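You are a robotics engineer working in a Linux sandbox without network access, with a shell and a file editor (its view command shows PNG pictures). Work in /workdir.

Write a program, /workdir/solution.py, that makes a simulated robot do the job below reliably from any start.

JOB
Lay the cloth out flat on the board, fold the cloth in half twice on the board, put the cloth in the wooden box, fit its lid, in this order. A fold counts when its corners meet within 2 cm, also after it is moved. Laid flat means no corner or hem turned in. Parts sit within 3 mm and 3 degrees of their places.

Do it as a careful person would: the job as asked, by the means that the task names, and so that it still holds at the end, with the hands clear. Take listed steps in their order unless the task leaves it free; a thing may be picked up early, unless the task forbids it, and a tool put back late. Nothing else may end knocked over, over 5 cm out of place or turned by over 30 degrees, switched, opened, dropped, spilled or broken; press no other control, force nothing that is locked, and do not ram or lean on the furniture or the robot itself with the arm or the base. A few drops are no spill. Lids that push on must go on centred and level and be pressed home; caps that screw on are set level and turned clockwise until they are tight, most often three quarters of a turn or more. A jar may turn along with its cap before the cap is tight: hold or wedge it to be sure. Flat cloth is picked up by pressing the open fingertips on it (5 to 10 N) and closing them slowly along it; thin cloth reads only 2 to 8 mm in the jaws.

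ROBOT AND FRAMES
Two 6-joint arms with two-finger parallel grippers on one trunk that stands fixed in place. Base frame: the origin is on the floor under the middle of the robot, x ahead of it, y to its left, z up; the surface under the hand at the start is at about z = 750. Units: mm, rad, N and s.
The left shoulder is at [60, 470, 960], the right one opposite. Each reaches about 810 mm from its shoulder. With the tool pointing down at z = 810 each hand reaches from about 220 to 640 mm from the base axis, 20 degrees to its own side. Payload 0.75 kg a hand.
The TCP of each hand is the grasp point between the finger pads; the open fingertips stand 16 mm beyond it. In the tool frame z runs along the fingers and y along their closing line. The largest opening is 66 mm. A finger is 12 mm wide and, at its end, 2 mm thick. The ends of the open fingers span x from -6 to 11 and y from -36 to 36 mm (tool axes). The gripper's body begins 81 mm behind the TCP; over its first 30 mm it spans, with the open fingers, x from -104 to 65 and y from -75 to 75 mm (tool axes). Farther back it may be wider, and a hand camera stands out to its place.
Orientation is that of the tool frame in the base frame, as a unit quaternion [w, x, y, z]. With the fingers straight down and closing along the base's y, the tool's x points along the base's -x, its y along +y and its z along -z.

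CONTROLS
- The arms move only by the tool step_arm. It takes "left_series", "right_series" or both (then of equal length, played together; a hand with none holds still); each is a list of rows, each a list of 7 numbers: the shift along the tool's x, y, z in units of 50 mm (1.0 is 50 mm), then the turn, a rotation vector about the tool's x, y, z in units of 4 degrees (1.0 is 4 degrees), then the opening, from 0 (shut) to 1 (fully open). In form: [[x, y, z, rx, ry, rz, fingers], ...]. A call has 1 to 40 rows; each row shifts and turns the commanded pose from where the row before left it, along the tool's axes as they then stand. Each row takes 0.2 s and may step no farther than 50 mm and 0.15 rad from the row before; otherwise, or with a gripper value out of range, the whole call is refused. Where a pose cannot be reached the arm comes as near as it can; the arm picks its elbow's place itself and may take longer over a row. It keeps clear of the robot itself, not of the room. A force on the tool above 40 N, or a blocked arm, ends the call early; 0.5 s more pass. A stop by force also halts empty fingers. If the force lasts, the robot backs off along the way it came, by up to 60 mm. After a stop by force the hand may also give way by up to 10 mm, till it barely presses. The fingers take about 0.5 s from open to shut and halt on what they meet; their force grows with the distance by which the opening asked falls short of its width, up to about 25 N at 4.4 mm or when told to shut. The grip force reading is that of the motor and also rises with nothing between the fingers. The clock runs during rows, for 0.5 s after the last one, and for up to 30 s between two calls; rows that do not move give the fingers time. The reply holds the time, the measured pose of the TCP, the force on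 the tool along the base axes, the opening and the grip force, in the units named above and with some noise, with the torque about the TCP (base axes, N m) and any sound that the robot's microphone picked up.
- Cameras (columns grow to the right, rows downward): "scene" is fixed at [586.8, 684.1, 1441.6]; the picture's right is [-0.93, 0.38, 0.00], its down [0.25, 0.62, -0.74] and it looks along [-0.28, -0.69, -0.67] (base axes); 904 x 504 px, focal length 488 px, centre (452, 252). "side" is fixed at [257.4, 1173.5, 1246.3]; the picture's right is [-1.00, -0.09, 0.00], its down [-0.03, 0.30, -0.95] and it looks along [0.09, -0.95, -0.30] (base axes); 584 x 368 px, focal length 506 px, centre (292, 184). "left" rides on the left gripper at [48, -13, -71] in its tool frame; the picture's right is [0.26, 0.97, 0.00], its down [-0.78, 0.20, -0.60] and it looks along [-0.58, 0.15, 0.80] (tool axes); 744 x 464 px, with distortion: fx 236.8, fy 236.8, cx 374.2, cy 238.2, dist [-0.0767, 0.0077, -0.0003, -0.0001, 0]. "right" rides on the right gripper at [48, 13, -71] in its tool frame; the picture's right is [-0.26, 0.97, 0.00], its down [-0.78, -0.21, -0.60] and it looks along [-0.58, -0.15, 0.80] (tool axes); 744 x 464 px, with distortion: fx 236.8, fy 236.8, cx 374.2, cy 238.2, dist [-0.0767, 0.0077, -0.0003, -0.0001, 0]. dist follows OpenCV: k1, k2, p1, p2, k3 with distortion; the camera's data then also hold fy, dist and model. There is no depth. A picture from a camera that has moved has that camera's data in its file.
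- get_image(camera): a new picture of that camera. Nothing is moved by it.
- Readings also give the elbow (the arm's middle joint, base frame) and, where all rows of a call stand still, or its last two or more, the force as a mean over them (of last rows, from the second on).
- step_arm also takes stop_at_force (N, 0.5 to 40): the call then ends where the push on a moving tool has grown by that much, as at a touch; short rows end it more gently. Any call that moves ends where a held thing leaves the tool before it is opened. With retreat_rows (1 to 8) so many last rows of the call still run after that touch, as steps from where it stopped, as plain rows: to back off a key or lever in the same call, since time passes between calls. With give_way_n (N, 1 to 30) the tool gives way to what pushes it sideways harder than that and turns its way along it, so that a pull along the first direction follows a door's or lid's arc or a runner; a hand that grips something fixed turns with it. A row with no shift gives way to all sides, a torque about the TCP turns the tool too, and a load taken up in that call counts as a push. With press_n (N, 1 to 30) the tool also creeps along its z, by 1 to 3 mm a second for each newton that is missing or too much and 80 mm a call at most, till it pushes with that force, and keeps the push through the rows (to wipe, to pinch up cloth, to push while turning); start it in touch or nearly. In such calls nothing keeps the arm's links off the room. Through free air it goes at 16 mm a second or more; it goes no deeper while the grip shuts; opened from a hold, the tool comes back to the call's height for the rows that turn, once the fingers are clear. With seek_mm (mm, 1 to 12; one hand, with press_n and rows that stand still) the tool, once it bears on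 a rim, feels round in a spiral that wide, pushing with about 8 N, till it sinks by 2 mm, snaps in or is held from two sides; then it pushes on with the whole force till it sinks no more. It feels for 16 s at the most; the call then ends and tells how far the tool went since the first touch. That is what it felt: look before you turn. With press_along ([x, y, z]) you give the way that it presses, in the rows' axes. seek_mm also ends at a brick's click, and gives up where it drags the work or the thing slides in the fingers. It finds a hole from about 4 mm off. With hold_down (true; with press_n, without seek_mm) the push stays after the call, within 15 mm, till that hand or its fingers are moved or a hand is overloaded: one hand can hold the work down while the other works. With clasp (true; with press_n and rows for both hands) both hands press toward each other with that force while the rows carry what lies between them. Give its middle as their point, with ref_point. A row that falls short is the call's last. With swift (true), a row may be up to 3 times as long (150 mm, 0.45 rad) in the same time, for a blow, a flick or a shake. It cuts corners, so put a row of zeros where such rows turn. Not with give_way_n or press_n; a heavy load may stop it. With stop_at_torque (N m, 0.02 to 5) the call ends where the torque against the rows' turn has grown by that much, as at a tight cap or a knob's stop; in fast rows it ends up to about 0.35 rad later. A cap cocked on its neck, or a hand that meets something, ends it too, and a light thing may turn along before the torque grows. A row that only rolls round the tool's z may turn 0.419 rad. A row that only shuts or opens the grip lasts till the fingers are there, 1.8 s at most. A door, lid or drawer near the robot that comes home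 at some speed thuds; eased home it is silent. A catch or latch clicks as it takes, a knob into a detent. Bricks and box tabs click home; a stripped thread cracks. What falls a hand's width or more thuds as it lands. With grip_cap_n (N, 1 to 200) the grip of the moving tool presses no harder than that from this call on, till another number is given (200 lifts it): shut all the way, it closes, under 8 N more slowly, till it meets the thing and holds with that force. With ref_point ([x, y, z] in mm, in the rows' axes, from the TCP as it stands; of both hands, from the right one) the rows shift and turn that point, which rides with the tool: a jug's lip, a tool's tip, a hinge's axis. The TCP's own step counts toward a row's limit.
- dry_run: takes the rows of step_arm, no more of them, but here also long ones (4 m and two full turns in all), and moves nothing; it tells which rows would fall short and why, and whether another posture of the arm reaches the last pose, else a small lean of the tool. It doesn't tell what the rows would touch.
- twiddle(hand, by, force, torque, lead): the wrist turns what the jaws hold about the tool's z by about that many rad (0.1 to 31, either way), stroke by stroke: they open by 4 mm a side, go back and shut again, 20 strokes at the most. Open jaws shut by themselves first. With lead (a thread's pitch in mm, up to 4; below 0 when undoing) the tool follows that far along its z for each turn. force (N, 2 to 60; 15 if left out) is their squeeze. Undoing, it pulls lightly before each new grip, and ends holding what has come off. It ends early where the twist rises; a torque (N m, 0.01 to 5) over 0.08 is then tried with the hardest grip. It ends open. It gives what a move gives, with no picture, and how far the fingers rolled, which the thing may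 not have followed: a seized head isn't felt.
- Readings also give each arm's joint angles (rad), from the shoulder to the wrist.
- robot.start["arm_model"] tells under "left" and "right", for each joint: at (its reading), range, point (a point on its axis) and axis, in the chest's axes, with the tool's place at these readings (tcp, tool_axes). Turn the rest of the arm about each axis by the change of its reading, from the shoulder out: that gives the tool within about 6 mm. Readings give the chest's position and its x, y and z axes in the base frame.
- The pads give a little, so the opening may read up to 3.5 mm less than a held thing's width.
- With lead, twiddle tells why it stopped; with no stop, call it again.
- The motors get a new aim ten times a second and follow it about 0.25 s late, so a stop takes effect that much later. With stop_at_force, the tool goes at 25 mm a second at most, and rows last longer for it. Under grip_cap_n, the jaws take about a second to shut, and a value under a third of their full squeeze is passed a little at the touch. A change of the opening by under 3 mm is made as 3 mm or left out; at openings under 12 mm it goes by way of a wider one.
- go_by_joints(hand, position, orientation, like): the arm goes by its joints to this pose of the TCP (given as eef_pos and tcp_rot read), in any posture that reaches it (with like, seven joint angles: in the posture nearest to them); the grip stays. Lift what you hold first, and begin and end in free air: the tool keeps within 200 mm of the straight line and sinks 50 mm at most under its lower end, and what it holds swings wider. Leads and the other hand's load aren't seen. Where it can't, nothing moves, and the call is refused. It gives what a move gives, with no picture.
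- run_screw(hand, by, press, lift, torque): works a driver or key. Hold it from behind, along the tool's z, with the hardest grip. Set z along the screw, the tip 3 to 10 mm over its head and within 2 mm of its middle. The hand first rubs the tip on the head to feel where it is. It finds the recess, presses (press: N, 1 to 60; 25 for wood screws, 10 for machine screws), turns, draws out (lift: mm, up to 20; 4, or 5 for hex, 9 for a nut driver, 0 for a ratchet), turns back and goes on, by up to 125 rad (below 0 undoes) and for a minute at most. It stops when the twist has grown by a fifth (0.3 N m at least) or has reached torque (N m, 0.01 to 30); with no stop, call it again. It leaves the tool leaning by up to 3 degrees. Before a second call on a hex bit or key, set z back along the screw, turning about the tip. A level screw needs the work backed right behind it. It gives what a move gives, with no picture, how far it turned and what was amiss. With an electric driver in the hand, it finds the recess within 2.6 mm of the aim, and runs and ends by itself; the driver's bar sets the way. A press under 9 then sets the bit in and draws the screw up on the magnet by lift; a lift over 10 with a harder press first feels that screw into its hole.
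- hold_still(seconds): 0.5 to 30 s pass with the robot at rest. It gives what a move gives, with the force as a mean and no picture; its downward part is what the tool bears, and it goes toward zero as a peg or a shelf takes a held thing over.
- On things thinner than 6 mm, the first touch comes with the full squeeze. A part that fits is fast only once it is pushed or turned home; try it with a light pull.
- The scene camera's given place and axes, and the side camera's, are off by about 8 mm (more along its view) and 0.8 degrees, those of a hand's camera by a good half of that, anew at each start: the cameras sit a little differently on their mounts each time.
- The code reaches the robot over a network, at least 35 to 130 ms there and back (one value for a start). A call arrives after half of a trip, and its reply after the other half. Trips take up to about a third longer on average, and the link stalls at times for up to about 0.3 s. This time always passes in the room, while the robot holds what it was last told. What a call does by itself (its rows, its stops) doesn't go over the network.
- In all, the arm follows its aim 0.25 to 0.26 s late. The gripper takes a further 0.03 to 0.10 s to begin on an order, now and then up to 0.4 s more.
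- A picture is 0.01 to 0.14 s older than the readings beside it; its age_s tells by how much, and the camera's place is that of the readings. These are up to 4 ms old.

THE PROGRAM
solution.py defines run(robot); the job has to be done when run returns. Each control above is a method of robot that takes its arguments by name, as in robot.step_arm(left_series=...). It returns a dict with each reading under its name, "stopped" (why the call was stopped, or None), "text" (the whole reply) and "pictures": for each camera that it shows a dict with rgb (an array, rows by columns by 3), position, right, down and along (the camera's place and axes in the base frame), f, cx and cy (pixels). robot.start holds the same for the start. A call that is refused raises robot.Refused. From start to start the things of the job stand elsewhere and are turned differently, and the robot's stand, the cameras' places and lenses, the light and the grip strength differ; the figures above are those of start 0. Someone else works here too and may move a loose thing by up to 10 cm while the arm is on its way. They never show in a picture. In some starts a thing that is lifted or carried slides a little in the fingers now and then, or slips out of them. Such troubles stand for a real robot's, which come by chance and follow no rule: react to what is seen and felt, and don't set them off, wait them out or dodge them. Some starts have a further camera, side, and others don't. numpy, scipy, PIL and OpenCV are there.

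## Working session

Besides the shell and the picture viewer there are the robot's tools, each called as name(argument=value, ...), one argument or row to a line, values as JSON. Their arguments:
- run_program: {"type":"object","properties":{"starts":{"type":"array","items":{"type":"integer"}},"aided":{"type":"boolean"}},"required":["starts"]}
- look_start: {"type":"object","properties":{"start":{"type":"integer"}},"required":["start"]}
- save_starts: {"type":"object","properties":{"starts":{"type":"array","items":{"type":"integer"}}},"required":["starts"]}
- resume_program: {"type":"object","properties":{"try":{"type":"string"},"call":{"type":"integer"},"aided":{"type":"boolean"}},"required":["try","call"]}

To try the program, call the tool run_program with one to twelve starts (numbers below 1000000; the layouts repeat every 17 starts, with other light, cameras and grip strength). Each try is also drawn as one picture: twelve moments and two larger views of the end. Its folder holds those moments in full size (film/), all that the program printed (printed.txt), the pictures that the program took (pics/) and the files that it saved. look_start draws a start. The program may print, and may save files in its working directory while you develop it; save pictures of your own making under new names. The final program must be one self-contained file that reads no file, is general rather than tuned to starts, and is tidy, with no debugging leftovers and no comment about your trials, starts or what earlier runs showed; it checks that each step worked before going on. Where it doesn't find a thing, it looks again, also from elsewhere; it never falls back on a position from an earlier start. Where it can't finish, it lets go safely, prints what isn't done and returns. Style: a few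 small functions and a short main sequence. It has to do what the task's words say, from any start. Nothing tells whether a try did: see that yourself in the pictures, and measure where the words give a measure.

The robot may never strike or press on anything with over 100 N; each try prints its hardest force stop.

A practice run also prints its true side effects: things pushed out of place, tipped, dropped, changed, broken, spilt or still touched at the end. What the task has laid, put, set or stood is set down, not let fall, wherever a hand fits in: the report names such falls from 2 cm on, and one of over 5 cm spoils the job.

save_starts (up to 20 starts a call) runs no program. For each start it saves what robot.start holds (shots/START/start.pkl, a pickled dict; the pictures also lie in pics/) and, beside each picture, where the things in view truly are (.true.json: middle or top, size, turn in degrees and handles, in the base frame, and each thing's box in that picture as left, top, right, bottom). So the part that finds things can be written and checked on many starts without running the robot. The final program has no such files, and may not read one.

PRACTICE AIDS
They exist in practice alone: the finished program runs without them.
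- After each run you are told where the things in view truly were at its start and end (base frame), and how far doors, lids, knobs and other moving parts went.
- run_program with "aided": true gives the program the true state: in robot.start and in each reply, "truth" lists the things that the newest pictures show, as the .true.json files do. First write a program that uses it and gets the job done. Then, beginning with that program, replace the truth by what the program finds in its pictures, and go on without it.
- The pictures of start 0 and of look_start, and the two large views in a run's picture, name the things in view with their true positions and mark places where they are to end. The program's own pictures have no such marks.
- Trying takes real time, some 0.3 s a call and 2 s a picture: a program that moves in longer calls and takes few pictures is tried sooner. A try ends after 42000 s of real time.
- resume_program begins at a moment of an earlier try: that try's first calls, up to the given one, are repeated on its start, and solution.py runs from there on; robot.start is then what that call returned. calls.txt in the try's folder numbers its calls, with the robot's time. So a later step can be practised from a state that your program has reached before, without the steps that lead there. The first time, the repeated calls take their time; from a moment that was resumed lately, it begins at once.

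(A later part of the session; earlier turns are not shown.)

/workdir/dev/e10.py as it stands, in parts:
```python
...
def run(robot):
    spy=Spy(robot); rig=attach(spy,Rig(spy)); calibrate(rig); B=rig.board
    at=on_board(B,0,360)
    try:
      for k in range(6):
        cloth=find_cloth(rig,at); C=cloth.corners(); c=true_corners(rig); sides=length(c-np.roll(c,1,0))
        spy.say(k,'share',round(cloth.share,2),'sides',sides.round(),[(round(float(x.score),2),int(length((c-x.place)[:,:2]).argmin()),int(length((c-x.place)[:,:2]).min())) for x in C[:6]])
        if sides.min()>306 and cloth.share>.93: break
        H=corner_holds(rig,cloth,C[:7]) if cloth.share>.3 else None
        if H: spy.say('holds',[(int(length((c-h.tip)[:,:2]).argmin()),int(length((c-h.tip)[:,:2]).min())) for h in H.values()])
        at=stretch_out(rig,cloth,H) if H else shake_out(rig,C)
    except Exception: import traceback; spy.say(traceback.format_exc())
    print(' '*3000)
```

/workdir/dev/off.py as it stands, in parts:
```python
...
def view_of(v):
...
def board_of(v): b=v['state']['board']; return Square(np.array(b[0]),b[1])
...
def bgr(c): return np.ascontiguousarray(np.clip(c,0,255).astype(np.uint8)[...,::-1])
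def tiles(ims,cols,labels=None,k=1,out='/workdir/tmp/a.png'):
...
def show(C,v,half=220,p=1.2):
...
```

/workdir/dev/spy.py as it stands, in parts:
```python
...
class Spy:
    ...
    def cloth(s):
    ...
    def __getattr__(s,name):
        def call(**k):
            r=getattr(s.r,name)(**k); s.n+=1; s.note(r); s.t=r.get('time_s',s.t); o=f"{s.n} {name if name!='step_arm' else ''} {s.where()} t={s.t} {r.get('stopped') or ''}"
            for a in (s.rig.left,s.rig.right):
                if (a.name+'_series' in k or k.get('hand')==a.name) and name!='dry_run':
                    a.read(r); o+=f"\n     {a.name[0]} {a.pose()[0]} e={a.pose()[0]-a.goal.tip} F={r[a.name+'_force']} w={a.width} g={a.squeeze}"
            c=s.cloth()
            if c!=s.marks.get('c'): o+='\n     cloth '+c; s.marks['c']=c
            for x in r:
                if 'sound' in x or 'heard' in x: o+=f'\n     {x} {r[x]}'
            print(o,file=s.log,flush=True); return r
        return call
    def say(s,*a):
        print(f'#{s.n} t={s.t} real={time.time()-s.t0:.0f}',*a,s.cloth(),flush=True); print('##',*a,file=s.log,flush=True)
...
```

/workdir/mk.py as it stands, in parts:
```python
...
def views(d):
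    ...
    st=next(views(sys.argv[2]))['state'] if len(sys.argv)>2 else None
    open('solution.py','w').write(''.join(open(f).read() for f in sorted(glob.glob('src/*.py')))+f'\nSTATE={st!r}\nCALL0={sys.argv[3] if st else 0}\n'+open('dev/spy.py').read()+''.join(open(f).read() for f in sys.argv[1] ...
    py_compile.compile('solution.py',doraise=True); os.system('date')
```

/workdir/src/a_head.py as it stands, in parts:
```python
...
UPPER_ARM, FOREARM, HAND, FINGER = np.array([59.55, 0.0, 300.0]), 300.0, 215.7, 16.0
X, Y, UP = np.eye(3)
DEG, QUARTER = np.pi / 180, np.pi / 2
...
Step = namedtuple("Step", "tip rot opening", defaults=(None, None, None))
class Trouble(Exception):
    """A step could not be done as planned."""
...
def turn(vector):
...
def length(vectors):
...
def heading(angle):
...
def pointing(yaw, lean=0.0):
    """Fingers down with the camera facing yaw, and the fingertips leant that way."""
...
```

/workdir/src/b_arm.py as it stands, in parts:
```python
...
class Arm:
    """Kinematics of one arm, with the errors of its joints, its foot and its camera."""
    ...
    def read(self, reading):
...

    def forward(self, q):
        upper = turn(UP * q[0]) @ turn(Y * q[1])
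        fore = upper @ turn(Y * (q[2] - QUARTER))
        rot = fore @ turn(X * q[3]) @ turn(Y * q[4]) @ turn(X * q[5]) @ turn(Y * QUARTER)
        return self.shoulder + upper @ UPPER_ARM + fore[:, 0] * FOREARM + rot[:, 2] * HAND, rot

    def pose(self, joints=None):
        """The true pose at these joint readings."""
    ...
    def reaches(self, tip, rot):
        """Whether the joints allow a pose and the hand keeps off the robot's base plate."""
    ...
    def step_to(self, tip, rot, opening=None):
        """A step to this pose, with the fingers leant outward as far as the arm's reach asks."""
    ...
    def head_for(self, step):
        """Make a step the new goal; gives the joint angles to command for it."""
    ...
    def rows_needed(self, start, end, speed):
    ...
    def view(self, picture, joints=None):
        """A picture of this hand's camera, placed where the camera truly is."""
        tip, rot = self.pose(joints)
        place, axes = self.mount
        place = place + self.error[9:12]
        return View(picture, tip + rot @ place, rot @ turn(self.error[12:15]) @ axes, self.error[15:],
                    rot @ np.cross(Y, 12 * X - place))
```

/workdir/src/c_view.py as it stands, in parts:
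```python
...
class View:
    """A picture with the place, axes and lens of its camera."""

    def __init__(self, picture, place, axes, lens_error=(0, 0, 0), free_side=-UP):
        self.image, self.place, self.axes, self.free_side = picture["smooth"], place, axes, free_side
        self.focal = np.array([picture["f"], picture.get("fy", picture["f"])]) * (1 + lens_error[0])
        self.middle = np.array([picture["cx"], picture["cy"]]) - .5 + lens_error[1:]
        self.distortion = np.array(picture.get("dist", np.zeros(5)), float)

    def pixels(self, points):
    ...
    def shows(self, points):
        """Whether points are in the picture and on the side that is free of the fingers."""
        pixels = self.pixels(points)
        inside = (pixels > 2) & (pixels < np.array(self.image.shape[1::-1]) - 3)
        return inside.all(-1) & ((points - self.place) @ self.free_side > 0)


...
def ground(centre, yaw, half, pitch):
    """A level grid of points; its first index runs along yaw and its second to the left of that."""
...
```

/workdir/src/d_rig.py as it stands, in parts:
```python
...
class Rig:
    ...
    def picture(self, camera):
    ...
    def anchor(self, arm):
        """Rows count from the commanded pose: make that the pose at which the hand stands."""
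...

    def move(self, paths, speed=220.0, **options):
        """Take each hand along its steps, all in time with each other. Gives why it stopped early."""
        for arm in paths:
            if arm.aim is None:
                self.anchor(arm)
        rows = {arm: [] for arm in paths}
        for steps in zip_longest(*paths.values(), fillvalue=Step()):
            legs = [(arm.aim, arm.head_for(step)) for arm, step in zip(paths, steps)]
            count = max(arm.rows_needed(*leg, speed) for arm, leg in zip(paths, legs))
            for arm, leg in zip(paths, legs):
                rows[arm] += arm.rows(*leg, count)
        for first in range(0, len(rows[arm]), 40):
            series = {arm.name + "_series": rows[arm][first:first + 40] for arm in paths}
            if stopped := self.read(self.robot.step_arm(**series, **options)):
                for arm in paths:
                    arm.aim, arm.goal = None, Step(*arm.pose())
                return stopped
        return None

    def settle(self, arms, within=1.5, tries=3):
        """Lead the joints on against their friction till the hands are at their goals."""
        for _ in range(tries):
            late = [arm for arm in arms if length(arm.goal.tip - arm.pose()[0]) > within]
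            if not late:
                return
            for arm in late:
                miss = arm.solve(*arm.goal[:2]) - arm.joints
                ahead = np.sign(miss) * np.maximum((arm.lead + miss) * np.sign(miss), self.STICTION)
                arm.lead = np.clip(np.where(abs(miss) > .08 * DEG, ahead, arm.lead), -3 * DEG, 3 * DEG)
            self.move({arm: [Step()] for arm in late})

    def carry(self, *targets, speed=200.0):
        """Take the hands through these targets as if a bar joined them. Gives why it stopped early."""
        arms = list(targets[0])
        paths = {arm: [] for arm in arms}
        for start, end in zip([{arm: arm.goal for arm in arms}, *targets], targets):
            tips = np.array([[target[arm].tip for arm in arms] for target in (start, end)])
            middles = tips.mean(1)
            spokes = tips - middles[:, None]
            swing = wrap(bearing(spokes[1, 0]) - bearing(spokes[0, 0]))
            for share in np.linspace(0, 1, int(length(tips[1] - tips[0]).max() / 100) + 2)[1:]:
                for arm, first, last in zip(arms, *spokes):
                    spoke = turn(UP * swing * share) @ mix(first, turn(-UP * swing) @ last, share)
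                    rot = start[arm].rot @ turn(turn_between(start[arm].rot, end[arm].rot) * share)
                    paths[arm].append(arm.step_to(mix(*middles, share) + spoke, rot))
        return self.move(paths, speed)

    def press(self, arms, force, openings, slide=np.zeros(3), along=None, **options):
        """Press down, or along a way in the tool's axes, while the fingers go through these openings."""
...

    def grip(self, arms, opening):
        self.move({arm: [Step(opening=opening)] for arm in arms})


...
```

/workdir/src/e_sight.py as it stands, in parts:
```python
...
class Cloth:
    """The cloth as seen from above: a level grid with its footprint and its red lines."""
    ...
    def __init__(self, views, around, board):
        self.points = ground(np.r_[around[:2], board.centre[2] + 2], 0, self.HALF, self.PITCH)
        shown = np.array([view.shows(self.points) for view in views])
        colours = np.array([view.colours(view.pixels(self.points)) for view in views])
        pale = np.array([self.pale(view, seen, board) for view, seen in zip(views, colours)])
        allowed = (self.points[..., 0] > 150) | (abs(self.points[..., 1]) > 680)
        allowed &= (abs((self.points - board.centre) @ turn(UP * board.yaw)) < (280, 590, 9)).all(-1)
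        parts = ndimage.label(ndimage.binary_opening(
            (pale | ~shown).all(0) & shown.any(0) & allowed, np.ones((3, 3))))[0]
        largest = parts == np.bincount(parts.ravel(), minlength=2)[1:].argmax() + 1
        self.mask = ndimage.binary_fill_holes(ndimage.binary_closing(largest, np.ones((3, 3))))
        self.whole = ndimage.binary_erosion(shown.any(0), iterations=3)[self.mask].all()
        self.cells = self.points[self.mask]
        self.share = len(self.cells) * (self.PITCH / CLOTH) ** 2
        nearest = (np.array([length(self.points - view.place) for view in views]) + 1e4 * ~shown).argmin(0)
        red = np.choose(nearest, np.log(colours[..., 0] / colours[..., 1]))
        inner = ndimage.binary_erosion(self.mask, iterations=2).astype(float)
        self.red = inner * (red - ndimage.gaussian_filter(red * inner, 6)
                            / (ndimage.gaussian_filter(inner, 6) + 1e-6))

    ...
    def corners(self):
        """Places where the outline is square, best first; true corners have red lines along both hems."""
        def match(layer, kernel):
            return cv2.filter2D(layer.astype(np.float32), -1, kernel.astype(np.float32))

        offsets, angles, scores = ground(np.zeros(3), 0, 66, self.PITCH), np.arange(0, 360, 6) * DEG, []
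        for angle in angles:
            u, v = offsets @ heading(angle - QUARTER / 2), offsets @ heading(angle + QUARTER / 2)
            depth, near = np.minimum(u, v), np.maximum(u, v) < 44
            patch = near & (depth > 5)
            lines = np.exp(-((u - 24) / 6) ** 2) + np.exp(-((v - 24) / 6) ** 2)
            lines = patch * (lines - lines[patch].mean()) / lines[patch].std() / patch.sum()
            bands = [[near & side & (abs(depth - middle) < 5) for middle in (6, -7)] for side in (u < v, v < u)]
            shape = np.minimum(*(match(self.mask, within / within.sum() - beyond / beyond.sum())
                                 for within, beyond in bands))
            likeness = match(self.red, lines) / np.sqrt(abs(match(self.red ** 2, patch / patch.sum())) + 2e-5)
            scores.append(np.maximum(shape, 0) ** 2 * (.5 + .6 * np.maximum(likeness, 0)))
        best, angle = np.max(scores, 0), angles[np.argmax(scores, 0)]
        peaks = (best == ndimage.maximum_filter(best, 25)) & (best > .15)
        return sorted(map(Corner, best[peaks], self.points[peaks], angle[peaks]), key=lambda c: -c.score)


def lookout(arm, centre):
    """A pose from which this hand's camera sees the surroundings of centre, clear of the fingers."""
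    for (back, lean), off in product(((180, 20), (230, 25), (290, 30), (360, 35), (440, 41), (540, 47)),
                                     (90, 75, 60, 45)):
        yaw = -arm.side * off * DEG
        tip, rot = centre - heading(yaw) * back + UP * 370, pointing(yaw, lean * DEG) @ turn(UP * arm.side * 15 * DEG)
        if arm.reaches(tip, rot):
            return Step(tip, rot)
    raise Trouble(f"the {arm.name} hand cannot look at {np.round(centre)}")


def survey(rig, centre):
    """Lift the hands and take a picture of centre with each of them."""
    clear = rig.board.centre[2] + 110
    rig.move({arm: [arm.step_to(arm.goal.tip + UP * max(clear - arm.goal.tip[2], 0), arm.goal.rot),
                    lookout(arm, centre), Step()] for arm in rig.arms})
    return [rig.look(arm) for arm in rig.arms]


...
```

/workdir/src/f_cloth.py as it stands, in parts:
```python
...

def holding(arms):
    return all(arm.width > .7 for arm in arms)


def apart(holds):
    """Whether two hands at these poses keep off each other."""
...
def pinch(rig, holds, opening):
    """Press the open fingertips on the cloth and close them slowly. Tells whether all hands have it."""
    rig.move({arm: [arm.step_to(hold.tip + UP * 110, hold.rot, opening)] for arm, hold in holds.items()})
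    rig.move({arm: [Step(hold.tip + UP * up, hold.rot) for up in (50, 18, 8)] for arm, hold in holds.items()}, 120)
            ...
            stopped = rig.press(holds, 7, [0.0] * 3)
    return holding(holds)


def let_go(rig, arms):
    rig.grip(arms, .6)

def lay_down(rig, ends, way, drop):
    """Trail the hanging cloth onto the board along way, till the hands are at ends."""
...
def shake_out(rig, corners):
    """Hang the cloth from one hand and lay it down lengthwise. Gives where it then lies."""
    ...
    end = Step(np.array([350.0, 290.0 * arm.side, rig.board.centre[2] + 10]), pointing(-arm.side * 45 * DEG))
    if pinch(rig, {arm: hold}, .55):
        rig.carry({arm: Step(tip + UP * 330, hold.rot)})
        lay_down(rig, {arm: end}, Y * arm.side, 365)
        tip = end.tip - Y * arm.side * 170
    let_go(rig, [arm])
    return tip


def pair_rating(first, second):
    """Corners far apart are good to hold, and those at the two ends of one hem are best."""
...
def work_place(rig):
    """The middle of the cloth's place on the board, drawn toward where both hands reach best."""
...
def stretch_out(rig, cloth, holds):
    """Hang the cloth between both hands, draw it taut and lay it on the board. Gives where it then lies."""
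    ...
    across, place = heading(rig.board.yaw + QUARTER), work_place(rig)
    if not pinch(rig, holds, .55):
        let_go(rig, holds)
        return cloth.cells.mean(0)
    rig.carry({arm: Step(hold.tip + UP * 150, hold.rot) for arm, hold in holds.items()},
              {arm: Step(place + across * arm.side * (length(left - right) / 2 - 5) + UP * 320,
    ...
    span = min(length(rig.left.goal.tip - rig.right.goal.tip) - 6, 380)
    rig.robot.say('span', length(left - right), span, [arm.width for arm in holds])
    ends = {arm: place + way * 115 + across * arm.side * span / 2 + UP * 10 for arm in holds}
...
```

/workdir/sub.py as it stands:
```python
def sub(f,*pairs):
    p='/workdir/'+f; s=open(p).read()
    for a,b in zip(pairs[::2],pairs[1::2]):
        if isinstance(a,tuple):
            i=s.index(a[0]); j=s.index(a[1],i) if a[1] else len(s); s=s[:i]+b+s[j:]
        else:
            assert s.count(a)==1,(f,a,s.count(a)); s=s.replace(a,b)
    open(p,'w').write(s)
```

```bash
cd /workdir; cat > pr <<'E'
#!/bin/bash
# pr run starts...: printed output without the cloth's corners
r=$1; shift; for s in "$@"; do echo "== $s"; sed -e 's/ \[\[[-0-9, ]*\], \[[-0-9, ]*\], \[[-0-9, ]*\], \[[-0-9, ]*\]\] open=/ o/' -e 's/ real=[0-9]*//' -e 's/ top=.*//' -e 's/, /,/g' -e 's/  */ /g' runs/${r}_start$s/printed.txt | grep -v '^ *$'; done
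E
chmod +x pr; ./pr 015 0 3 6; grep -h stopped runs/015_*/log.txt | cut -c1-110 | sed 's/^[0-9]* *//; s/t=[0-9.]*//' | sed 's/row [0-9]*//' | cut -c1-75 | sort | uniq -c | sort -rn | head -12
cat >> dev/off.py <<'E'
def surveys(d):
    V=[v for v in mk.views(d) if v['where'].endswith('survey/look')]
    return list(zip(V[0::2],V[1::2]))
def cloth_of(P): return Cloth([view_of(v) for v in P],np.array(P[0]['T']['cloth']['centre']),board_of(P[0]))
E
cat > tmp/v1.py <<'E'
exec(open('/workdir/dev/off.py').read())
ims=[];L=[]
for s in sys.argv[2:]:
    for P in surveys(f'{sys.argv[1]}_start{s}'):
        C=cloth_of(P); ims.append(show(C,P[0],200,1.25)); L.append(f"{s} #{P[1]['n']} {C.share:.2f} {'' if C.whole else 'part'}")
tiles(ims,6,L)
E
python3 tmp/v1.py 015 0 3 6 5
```

```text
== 0
#21 t=28.7 0 share 0.21 sides [ 38. 85. 180. 119.] [(0.56,0,19),(0.53,0,48),(0.5,1,96),(0.49,2,50),(0.37,1,8),(0.27,3,56)] o0.23
#32 t=49.2 1 share 0.22 sides [164. 94. 55. 176.] [(0.77,3,2),(0.56,2,24),(0.48,3,77),(0.48,0,57),(0.42,1,97),(0.38,0,83)] o0.24
#40 t=64.1 2 share 0.2 sides [164. 94. 55. 176.] [(0.8,3,2),(0.64,2,32),(0.53,3,81),(0.48,1,31),(0.47,0,57),(0.25,0,82)] o0.24
#48 t=77.6 3 share 0.24 sides [169. 94. 55. 182.] [(0.92,3,2),(0.64,2,32),(0.56,3,79),(0.48,0,60),(0.42,1,99),(0.36,1,83)] o0.26
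#65 t=106.5 4 share 0.09 sides [173. 95. 55. 186.] [(0.35,1,86),(0.33,2,33),(0.3,0,23),(0.29,0,50),(0.27,1,36),(0.26,2,35)] o0.25
going on from the pose as read: it found no way there; nothing moved
#81 t=138.2 5 share 0.23 sides [ 82. 88. 97. 104.] [(0.76,3,46),(0.71,3,54),(0.65,1,55),(0.34,1,46),(0.33,2,44),(0.18,2,51)] o0.24
== 3
#21 t=25.9 0 share 0.19 sides [ 33. 75. 214. 156.] [(0.61,3,63),(0.47,2,45),(0.47,0,26),(0.44,0,50),(0.36,1,5),(0.31,2,125)] o0.25
#32 t=43.7 1 share 0.2 sides [17. 58. 73. 8.] [(0.65,1,106),(0.46,2,58),(0.45,1,107),(0.42,1,80),(0.31,1,45),(0.29,0,70)] o0.2
#40 t=55.0 2 share 0.17 sides [17. 58. 73. 8.] [(0.55,1,77),(0.54,1,106),(0.48,1,104),(0.36,2,59),(0.33,1,39),(0.27,1,19)] o0.2
going on from the pose as read: it found no way there; nothing moved
#58 t=95.9 3 share 0.16 sides [138. 120. 41. 82.] [(0.49,3,73),(0.43,3,79),(0.4,0,5),(0.39,1,82),(0.34,0,50),(0.34,1,35)] o0.17
going on from the pose as read: it found no way there; nothing moved
going on from the pose as read: it found no way there; nothing moved
#72 t=117.0 4 share 0.15 sides [92. 83. 77. 24.] [(0.64,0,3),(0.61,1,43),(0.47,2,74),(0.43,3,88),(0.36,3,93),(0.26,2,41)] o0.18
#80 t=129.4 5 share 0.16 sides [87. 78. 78. 24.] [(0.73,0,3),(0.57,1,46),(0.54,2,75),(0.33,3,91),(0.32,3,90),(0.24,2,48)] o0.18
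== 6
#21 t=27.2 0 share 0.2 sides [ 40. 83. 194. 134.] [(0.66,0,26),(0.5,2,34),(0.46,0,42),(0.41,1,92),(0.37,2,102),(0.32,3,27)] o0.23
going on from the pose as read: it found no way there; nothing moved
#35 t=51.4 1 share 0.18 sides [194. 75. 77. 76.] [(0.68,0,7),(0.63,3,1),(0.44,2,83),(0.43,1,48),(0.34,1,70),(0.34,3,35)] o0.22
#43 t=64.1 2 share 0.2 sides [199. 78. 77. 76.] [(0.9,3,6),(0.77,0,4),(0.48,2,83),(0.42,1,49),(0.42,2,69),(0.3,1,72)] o0.23
#60 t=97.5 3 share 0.38 sides [157. 255. 120. 248.] [(0.63,3,45),(0.62,2,91),(0.56,1,16),(0.56,0,30),(0.5,1,26),(0.45,3,22)] o0.4
#60 t=97.5 holds [(3,18),(2,61)] o0.4
#72 t=116.3 4 share 0.39 sides [177. 248. 120. 261.] [(0.64,0,32),(0.63,2,91),(0.57,1,8),(0.53,3,67),(0.48,3,15),(0.45,1,31)] o0.41
#72 t=116.3 holds [(3,40),(2,62)] o0.41
#82 t=143.2 span 239.58146245222545 232.2395373729027 [2.3,3.4] o0.16
#86 t=151.5 laid o0.67
#95 t=159.1 5 share 0.73 sides [193. 315. 120. 269.] [(0.69,1,4),(0.65,0,4),(0.51,3,53),(0.43,2,97),(0.26,3,36),(0.25,0,84)] o0.72
#95 t=159.1 holds [(0,38),(1,31)] o0.72
#102 t=172.8 span 263.106145214379 253.84761788673472 [1.4,2.5] o0.14
#106 t=180.7 laid o0.83
     11 shake_out/pinch  stopped in  (left hand): the force on the tool passed its 
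      8 shake_out/lay_down/carry  stopped in  (left hand): the arm was blocked (han
      7 shake_out/lay_down/carry  stopped in  (left hand): the force on the tool pa
      3 shake_out/carry  stopped in  (left hand): the held thing left the tool; the
      2 find_cloth/survey  stopped in  (left hand): the force on the tool passed it
      1 shake_out/let_go/grip  stopped in  (left hand): the arm was blocked (hand o
      1 shake_out/lay_down/carry  stopped in  (left hand): the arm was blocked; the
```

View /workdir/tmp/a.png

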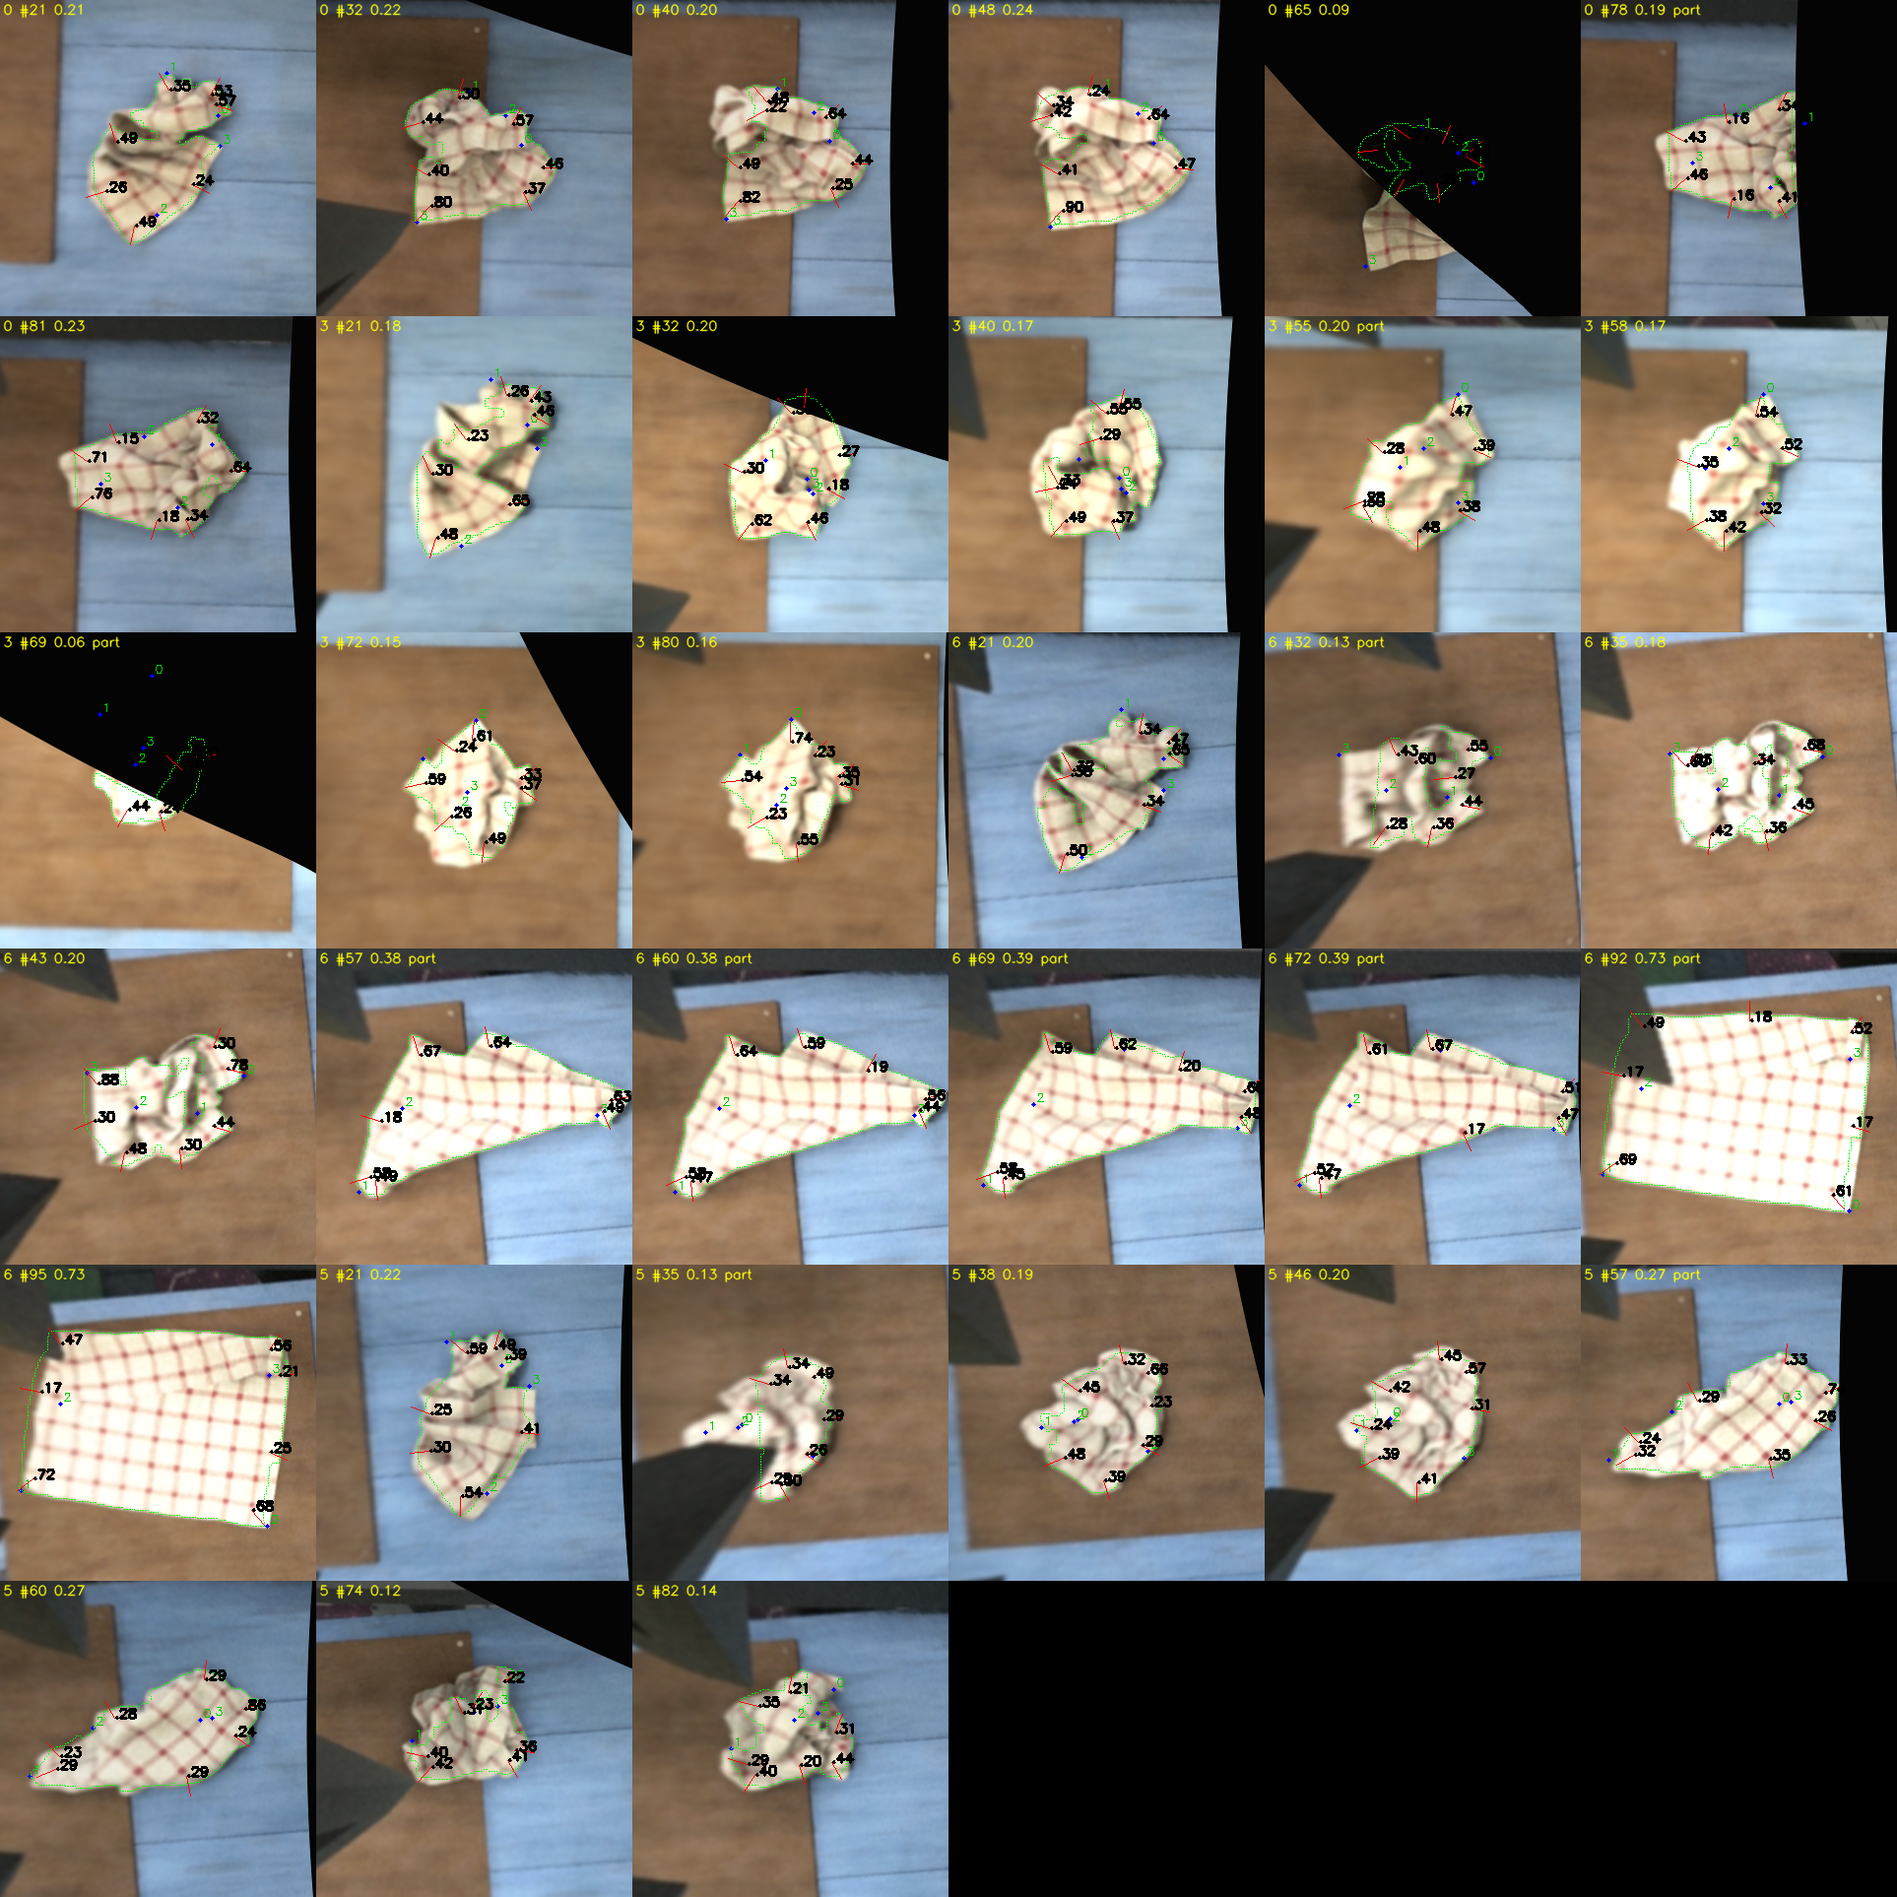

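```bash
cd /workdir && grep -h stopped runs/015_*/log.txt | sed 's/.*hand): //' | sed 's/[0-9.-]\+/N/g' | sort | uniq -c | sort -rn | cut -c1-220 | head -6; python3 - <<'E'
from sub import sub
sub('src/b_arm.py',
("        return View(picture, tip + rot @ place",None),'''        edges = [np.cross(Y, 12 * X - place)]
        edges += [np.cross([-24, 0, -60], [8, 29 * side, 0] - place) * side for side in (1, -1)]
        return View(picture, tip + rot @ place, rot @ turn(self.error[12:15]) @ axes, self.error[15:],
                    rot @ np.transpose(edges))


''')
sub('src/c_view.py',
"free_side=-UP):","fingers=-np.outer(UP, [1, 1, 1])):",
'self.free_side = picture["smooth"], place, axes, free_side','self.fingers = picture["smooth"], place, axes, fingers',
'''in the picture and on the side that is free of the fingers."""''','''in the picture, and before the open fingers or between them."""''',
"        return inside.all(-1) & ((points - self.place) @ self.free_side > 0)\n",'''        free = (points - self.place) @ self.fingers > 0
        return inside.all(-1) & (free[..., 0] | free[..., 1:].all(-1))
''')
sub('src/e_sight.py',
("    for (back, lean), off in","    raise Trouble(f\"the {arm.name} hand cannot look"),'''    for back, off in product(range(190, 600, 50), (90, 75, 60, 45)):
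        yaw, lean = -arm.side * off * DEG, np.arctan2(back + 160, 440) - 22 * DEG
        tip, rot = centre - heading(yaw) * back + UP * 370, pointing(yaw, lean) @ turn(UP * arm.side * 10 * DEG)
        if arm.reaches(tip, rot):
            return Step(tip, rot, 1.0)
''',
("    clear = rig.board.centre[2] + 110","    return [rig.look"),'''    rig.move({arm: [rig.rise(arm), lookout(arm, centre), Step()] for arm in rig.arms})
''',
"        red = np.choose","        self.outline = np.choose(nearest, pale) & ndimage.binary_dilation(self.mask, iterations=10) | self.mask\n        red = np.choose",
("            shape = np.minimum","            likeness"),'''            shape = np.minimum(*(match(self.mask, within / within.sum()) - match(self.outline, beyond / beyond.sum())
                                 for within, beyond in bands))
''')
sub('src/d_rig.py',
("    def move(self","    def settle"),'''    def move(self, paths, speed=220.0):
        """Take each hand along its steps, all in time with each other."""
        loaded = [arm for arm in paths if arm.holding and all(not step.opening for step in paths[arm])]
        for arm in paths:
            if arm.aim is None:
                self.anchor(arm)
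        rows = {arm: [] for arm in paths}
        for steps in zip_longest(*paths.values(), fillvalue=Step()):
            legs = [(arm.aim, arm.head_for(step)) for arm, step in zip(paths, steps)]
            count = max(arm.rows_needed(*leg, speed) for arm, leg in zip(paths, legs))
            for arm, leg in zip(paths, legs):
                rows[arm] += arm.rows(*leg, count)
        for first in range(0, len(rows[arm]), 40):
            series = {arm.name + "_series": rows[arm][first:first + 40] for arm in paths}
            if stopped := self.read(self.robot.step_arm(**series)):
                for arm in paths:
                    arm.aim, arm.goal = None, Step(*arm.pose())
                break
        if not all(arm.holding for arm in loaded):
            raise Trouble("a hand lost its hold")
        if stopped and "left the tool" not in stopped:
            raise Trouble(stopped)
        if stopped:
            # Only a loose layer of cloth has left the fingers.
            passed = np.argmin([length(step.tip - arm.goal.tip) for step in paths[arm] if step.tip is not None] or 0)
            self.move({arm: steps[passed:] for arm, steps in paths.items()}, speed)

''',
''' as if a bar joined them. Gives why it stopped early."""''',''' as if a bar joined them."""''',
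"        return self.move(paths, speed)","        self.move(paths, speed)",
"    def grip(self",'''    def rise(self, arm):
        """A step straight up, clear of what stands on the table."""
        return arm.step_to(arm.goal.tip + UP * max(self.board.centre[2] + 120 - arm.goal.tip[2], 0), arm.goal.rot)

    def park(self, arms):
        """Take these hands out of the way, each to its own side."""
        if arms:
            self.move({arm: [self.rise(arm), arm.step_to(arm.shoulder + [300, 60 * arm.side, 70], pointing(0))]
                       for arm in arms})

    def grip(self''')
sub('src/b_arm.py',"    def forward(self",'''    @property
    def holding(self):
        return self.opening == 0 and self.width > .7

    def forward(self''')
sub('src/f_cloth.py',("def holding(","def apart"),'',
(" Tells whether all hands have it.",'    rig.move({arm: [arm.step_to(hold.tip + UP * 110'),'"""\n    rig.park([arm for arm in rig.arms if arm not in holds])\n',
"    return holding(holds)\n",'''    if not all(arm.holding for arm in holds):
        raise Trouble("the fingers did not catch the cloth")
''',
("def let_go","def lay_down"),'''def let_go(rig):
    """Lower what is still held to the table, and open the hands."""
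    loaded = [arm for arm in rig.arms if arm.holding and arm.goal.tip[2] > rig.board.centre[2] + 40]
    if loaded:
        rig.park([arm for arm in rig.arms if arm not in loaded])
        middle = np.mean([arm.goal.tip for arm in loaded], 0)
        rig.carry({arm: Step(arm.goal.tip - middle + work_place(rig) + UP * 25, arm.goal.rot) for arm in loaded})
    rig.grip(rig.arms, 1.0)


''',
("    if pinch(rig, {arm: hold}, .55):","def pair_rating"),'''    pinch(rig, {arm: hold}, .55)
    rig.carry({arm: Step(tip + UP * 330, hold.rot)})
    lay_down(rig, {arm: end}, Y * arm.side, 365)
    rig.press([arm], 3, np.linspace(.2, .56, 4))
    return end.tip - Y * arm.side * 150


''',
("    if not pinch(rig, holds, .55):","    rig.carry({arm: Step(hold.tip + UP * 150"),"    pinch(rig, holds, .55)\n",
"say('span', length(left - right), span,","say('span', int(length(left - right)), int(span),")
sub('dev/e10.py',"        at=stretch_out(rig,cloth,H) if H else shake_out(rig,C)\n","""        try: at=cloth.cells.mean(0); at=stretch_out(rig,cloth,H) if H else shake_out(rig,C)
        except Trouble as t: spy.say('TROUBLE',str(t)[:80],[a.width for a in rig.arms]); let_go(rig)
""","cloth.share>.3","np.ptp(cloth.cells,axis=0).max()>240")
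sub('dev/spy.py',"            c=s.cloth()\n","""            d=s.gap()
            if d<45: o+=f'\\n     NEAR {d:.0f}'
            c=s.cloth()
""","    def say(","""    def gap(s):
        P=[]
        for a in (s.rig.left,s.rig.right):
            t,R=a.pose(); w=t-R[:,2]*HAND; e=a.shoulder+turn(UP*a.joints[0])@turn(Y*a.joints[1])@UPPER_ARM
            P.append(np.vstack([t+Arm.BODY@R.T,np.linspace(t,w,6),np.linspace(w,e,8)]))
        return length(P[0][:,None]-P[1]).min()
    def say(""")
E
cat > tmp/v2.py <<'E'
exec(open('/workdir/dev/off.py').read())
ims=[]
for d in ('010_start0','008_start5','008_start7'):
  for v in [v for v in mk.views(d) if v['cam']!='scene'][1:3]:
    V=view_of(v); G=ground(board_of(v).centre,0,900,5); im=bgr(V.image); p=V.pixels(G)[V.shows(G)].astype(int); im[p[:,1],p[:,0]]=(0,255,0); ims.append(im)
tiles(ims,3,k=.6)
E
python3 tmp/v2.py; ./mk.py dev/e10.py
```

```text
     16 the force on the tool passed its limit at N N (the readings are from after the stop); the commanded pose is now the measured one
      9 the arm was blocked (hand on the other arm); the commanded pose is now the measured one
      4 the force on the tool passed its limit at N N (the readings are from after the stop) (hand on the other arm); the commanded pose is now the measured one
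      3 the held thing left the tool; the commanded pose is now the measured one
      1 the arm was blocked; the commanded pose is now the measured one
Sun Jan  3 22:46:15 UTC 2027
```

View /workdir/tmp/a.png

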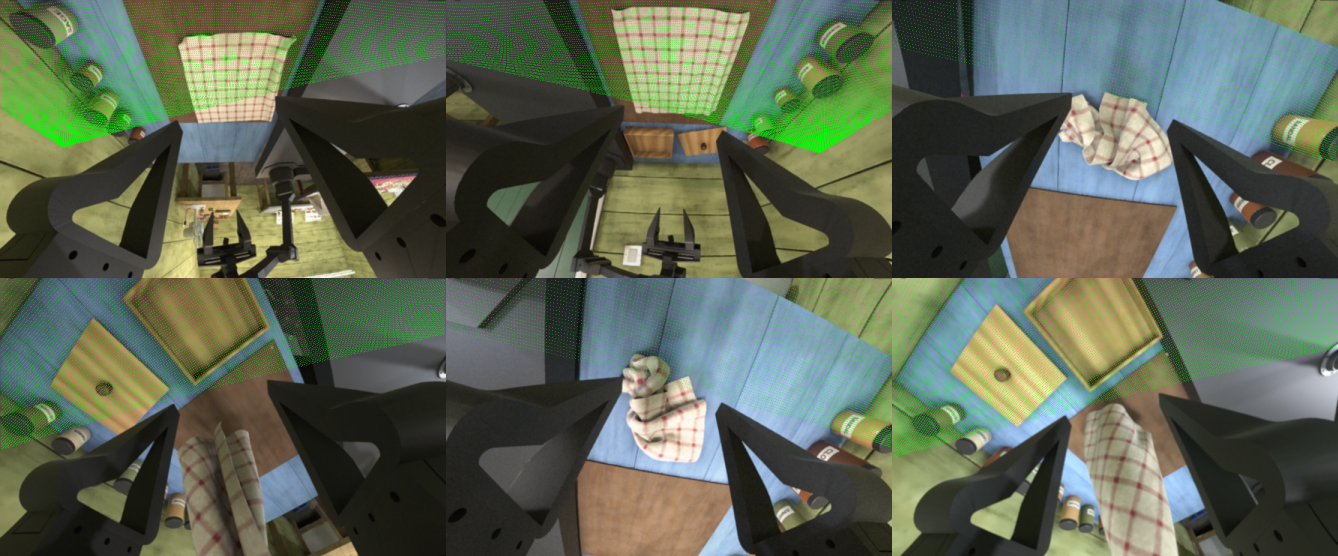

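```bash
cd /workdir && sed -i 's/np.cross(\[-24, 0, -60\], \[8, 29/np.cross([24, 0, 60], [8, 29/' src/b_arm.py && sed -i 's/tiles(ims,3,k=.6)/tiles(ims[:3],3,k=.6)/' tmp/v2.py && python3 tmp/v2.py; ./mk.py dev/e10.py
```

```text
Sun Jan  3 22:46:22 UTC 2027
```

View /workdir/tmp/a.png

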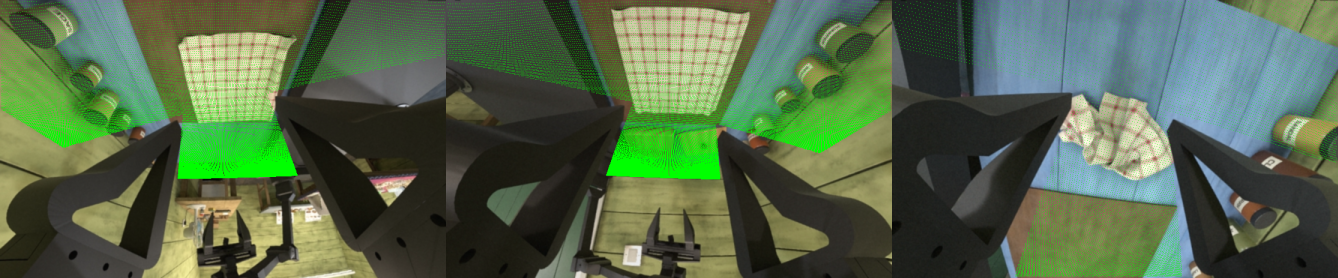

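```bash
cd /workdir && grep -h -A1 "pinch.*stopped" runs/015_*/log.txt | grep -v '^--' | paste - - | sed 's/the force on the tool passed its limit at//; s/(the readings are from after the stop)//; s/; the commanded pose is now the measured one//; s/  */ /g' | cut -c1-190
```

```text
34 shake_out/pinch t=54.8 stopped in row 6 (left hand): 52 N 	 l [473.9 243.9 749. ] e=[ 38.2 169.9 -9. ] F=[-7.4, 4.3, 0.8] w=36.3 g=0.1
57 shake_out/pinch t=82.7 stopped in row 6 (left hand): 57 N 	 l [394.3 159.1 762.5] e=[ 79.8 -19.6 2.5] F=[-6.5, 6.1, 1.9] w=36.2 g=0.1
47 shake_out/pinch t=70.0 stopped in row 10 (left hand): 45 N 	 l [200.9 348.4 740.8] e=[-147.2 68.2 -108.4] F=[1.2, 0.8, 5.5] w=35.3 g=0.0
74 shake_out/pinch t=109.8 stopped in row 6 (left hand): 59 N 	 l [388.3 365.5 741.9] e=[ -3.4 184.6 -5.3] F=[-4.8, 3.0, 2.3] w=35.0 g=0.0
59 shake_out/pinch t=98.4 stopped in row 6 (left hand): 51 N 	 l [473.5 115.3 756.6] e=[28.2 8.4 -7.5] F=[-2.4, 2.0, 3.6] w=36.0 g=0.3
42 shake_out/pinch t=60.1 stopped in row 4 (left hand): 40 N 	 l [375.8 191.3 735.9] e=[-22.8 32.1 -7.9] F=[-2.0, 1.7, 1.5] w=36.0 g=0.1
66 shake_out/pinch t=94.3 stopped in row 6 (left hand): 40 N 	 l [382.1 393.2 738.1] e=[ 19.4 214. -107.7] F=[-2.8, 1.9, 1.3] w=36.0 g=0.0
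37 shake_out/pinch t=60.3 stopped in row 6 (left hand): 50 N 	 l [341.6 134.7 766.1] e=[ 43.7 -40.4 -0.1] F=[-5.0, 3.8, 4.8] w=36.0 g=0.1
51 shake_out/pinch t=79.8 stopped in row 6 (left hand): 62 N 	 l [283.7 105.4 763.9] e=[ 27.2 -12.7 -2.4] F=[-5.0, 7.9, 2.6] w=36.0 g=0.1
65 shake_out/pinch t=97.7 stopped in row 4 (left hand): 59 N 	 l [299.9 171.5 765.5] e=[31.5 82.6 -0.8] F=[-4.5, 7.9, 2.7] w=36.6 g=0.1
88 shake_out/pinch t=136.3 stopped in row 2 (left hand): 51 N 	 l [200.8 122.4 766.5] e=[-5.7 3.7 0.2] F=[0.1, -0.2, 1.7] w=34.2 g=0.0
```

```bash
cd /workdir && python3 - <<'E'
from sub import sub
sub('src/d_rig.py',
"def move(self, paths, speed=220.0):","def move(self, paths, speed=220.0, tries=3):",
("            if stopped := self.read(self.robot.step_arm(**series)):","    def settle"),'''            stopped = self.read(self.robot.step_arm(**series))
            if stopped:
                break
        if not stopped and any(abs(arm.aim - arm.joints).max() > 3.2 * DEG for arm in paths):
            stopped = "a hand fell short"
        if stopped:
            for arm in paths:
                arm.aim, arm.goal = None, Step(*arm.pose())
        if not all(arm.holding for arm in loaded):
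            raise Trouble("a hand lost its hold")
        if stopped:
            # The stop for a lost load also comes when only a loose layer of cloth leaves the fingers.
            if tries == 1 or not ("left the tool" in stopped or "fell short" in stopped):
                raise Trouble(stopped)
            passed = np.argmin([length(step.tip - arm.goal.tip) for step in paths[arm] if step.tip is not None] or 0)
            self.move({arm: steps[passed:] for arm, steps in paths.items()}, speed, tries - 1)

''')
sub('dev/spy.py',"            d=s.gap()\n","""            x=[l for l in r.get('text','').split('\\n') if l.strip() and not l.startswith(('left_','right_','time_s','chest','truth','stopped'))]
            if x: o+='\\n     TEXT '+' | '.join(x)[:300]
            d=s.gap()
""")
E
./mk.py dev/e10.py
```

```text
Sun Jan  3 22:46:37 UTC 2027
```

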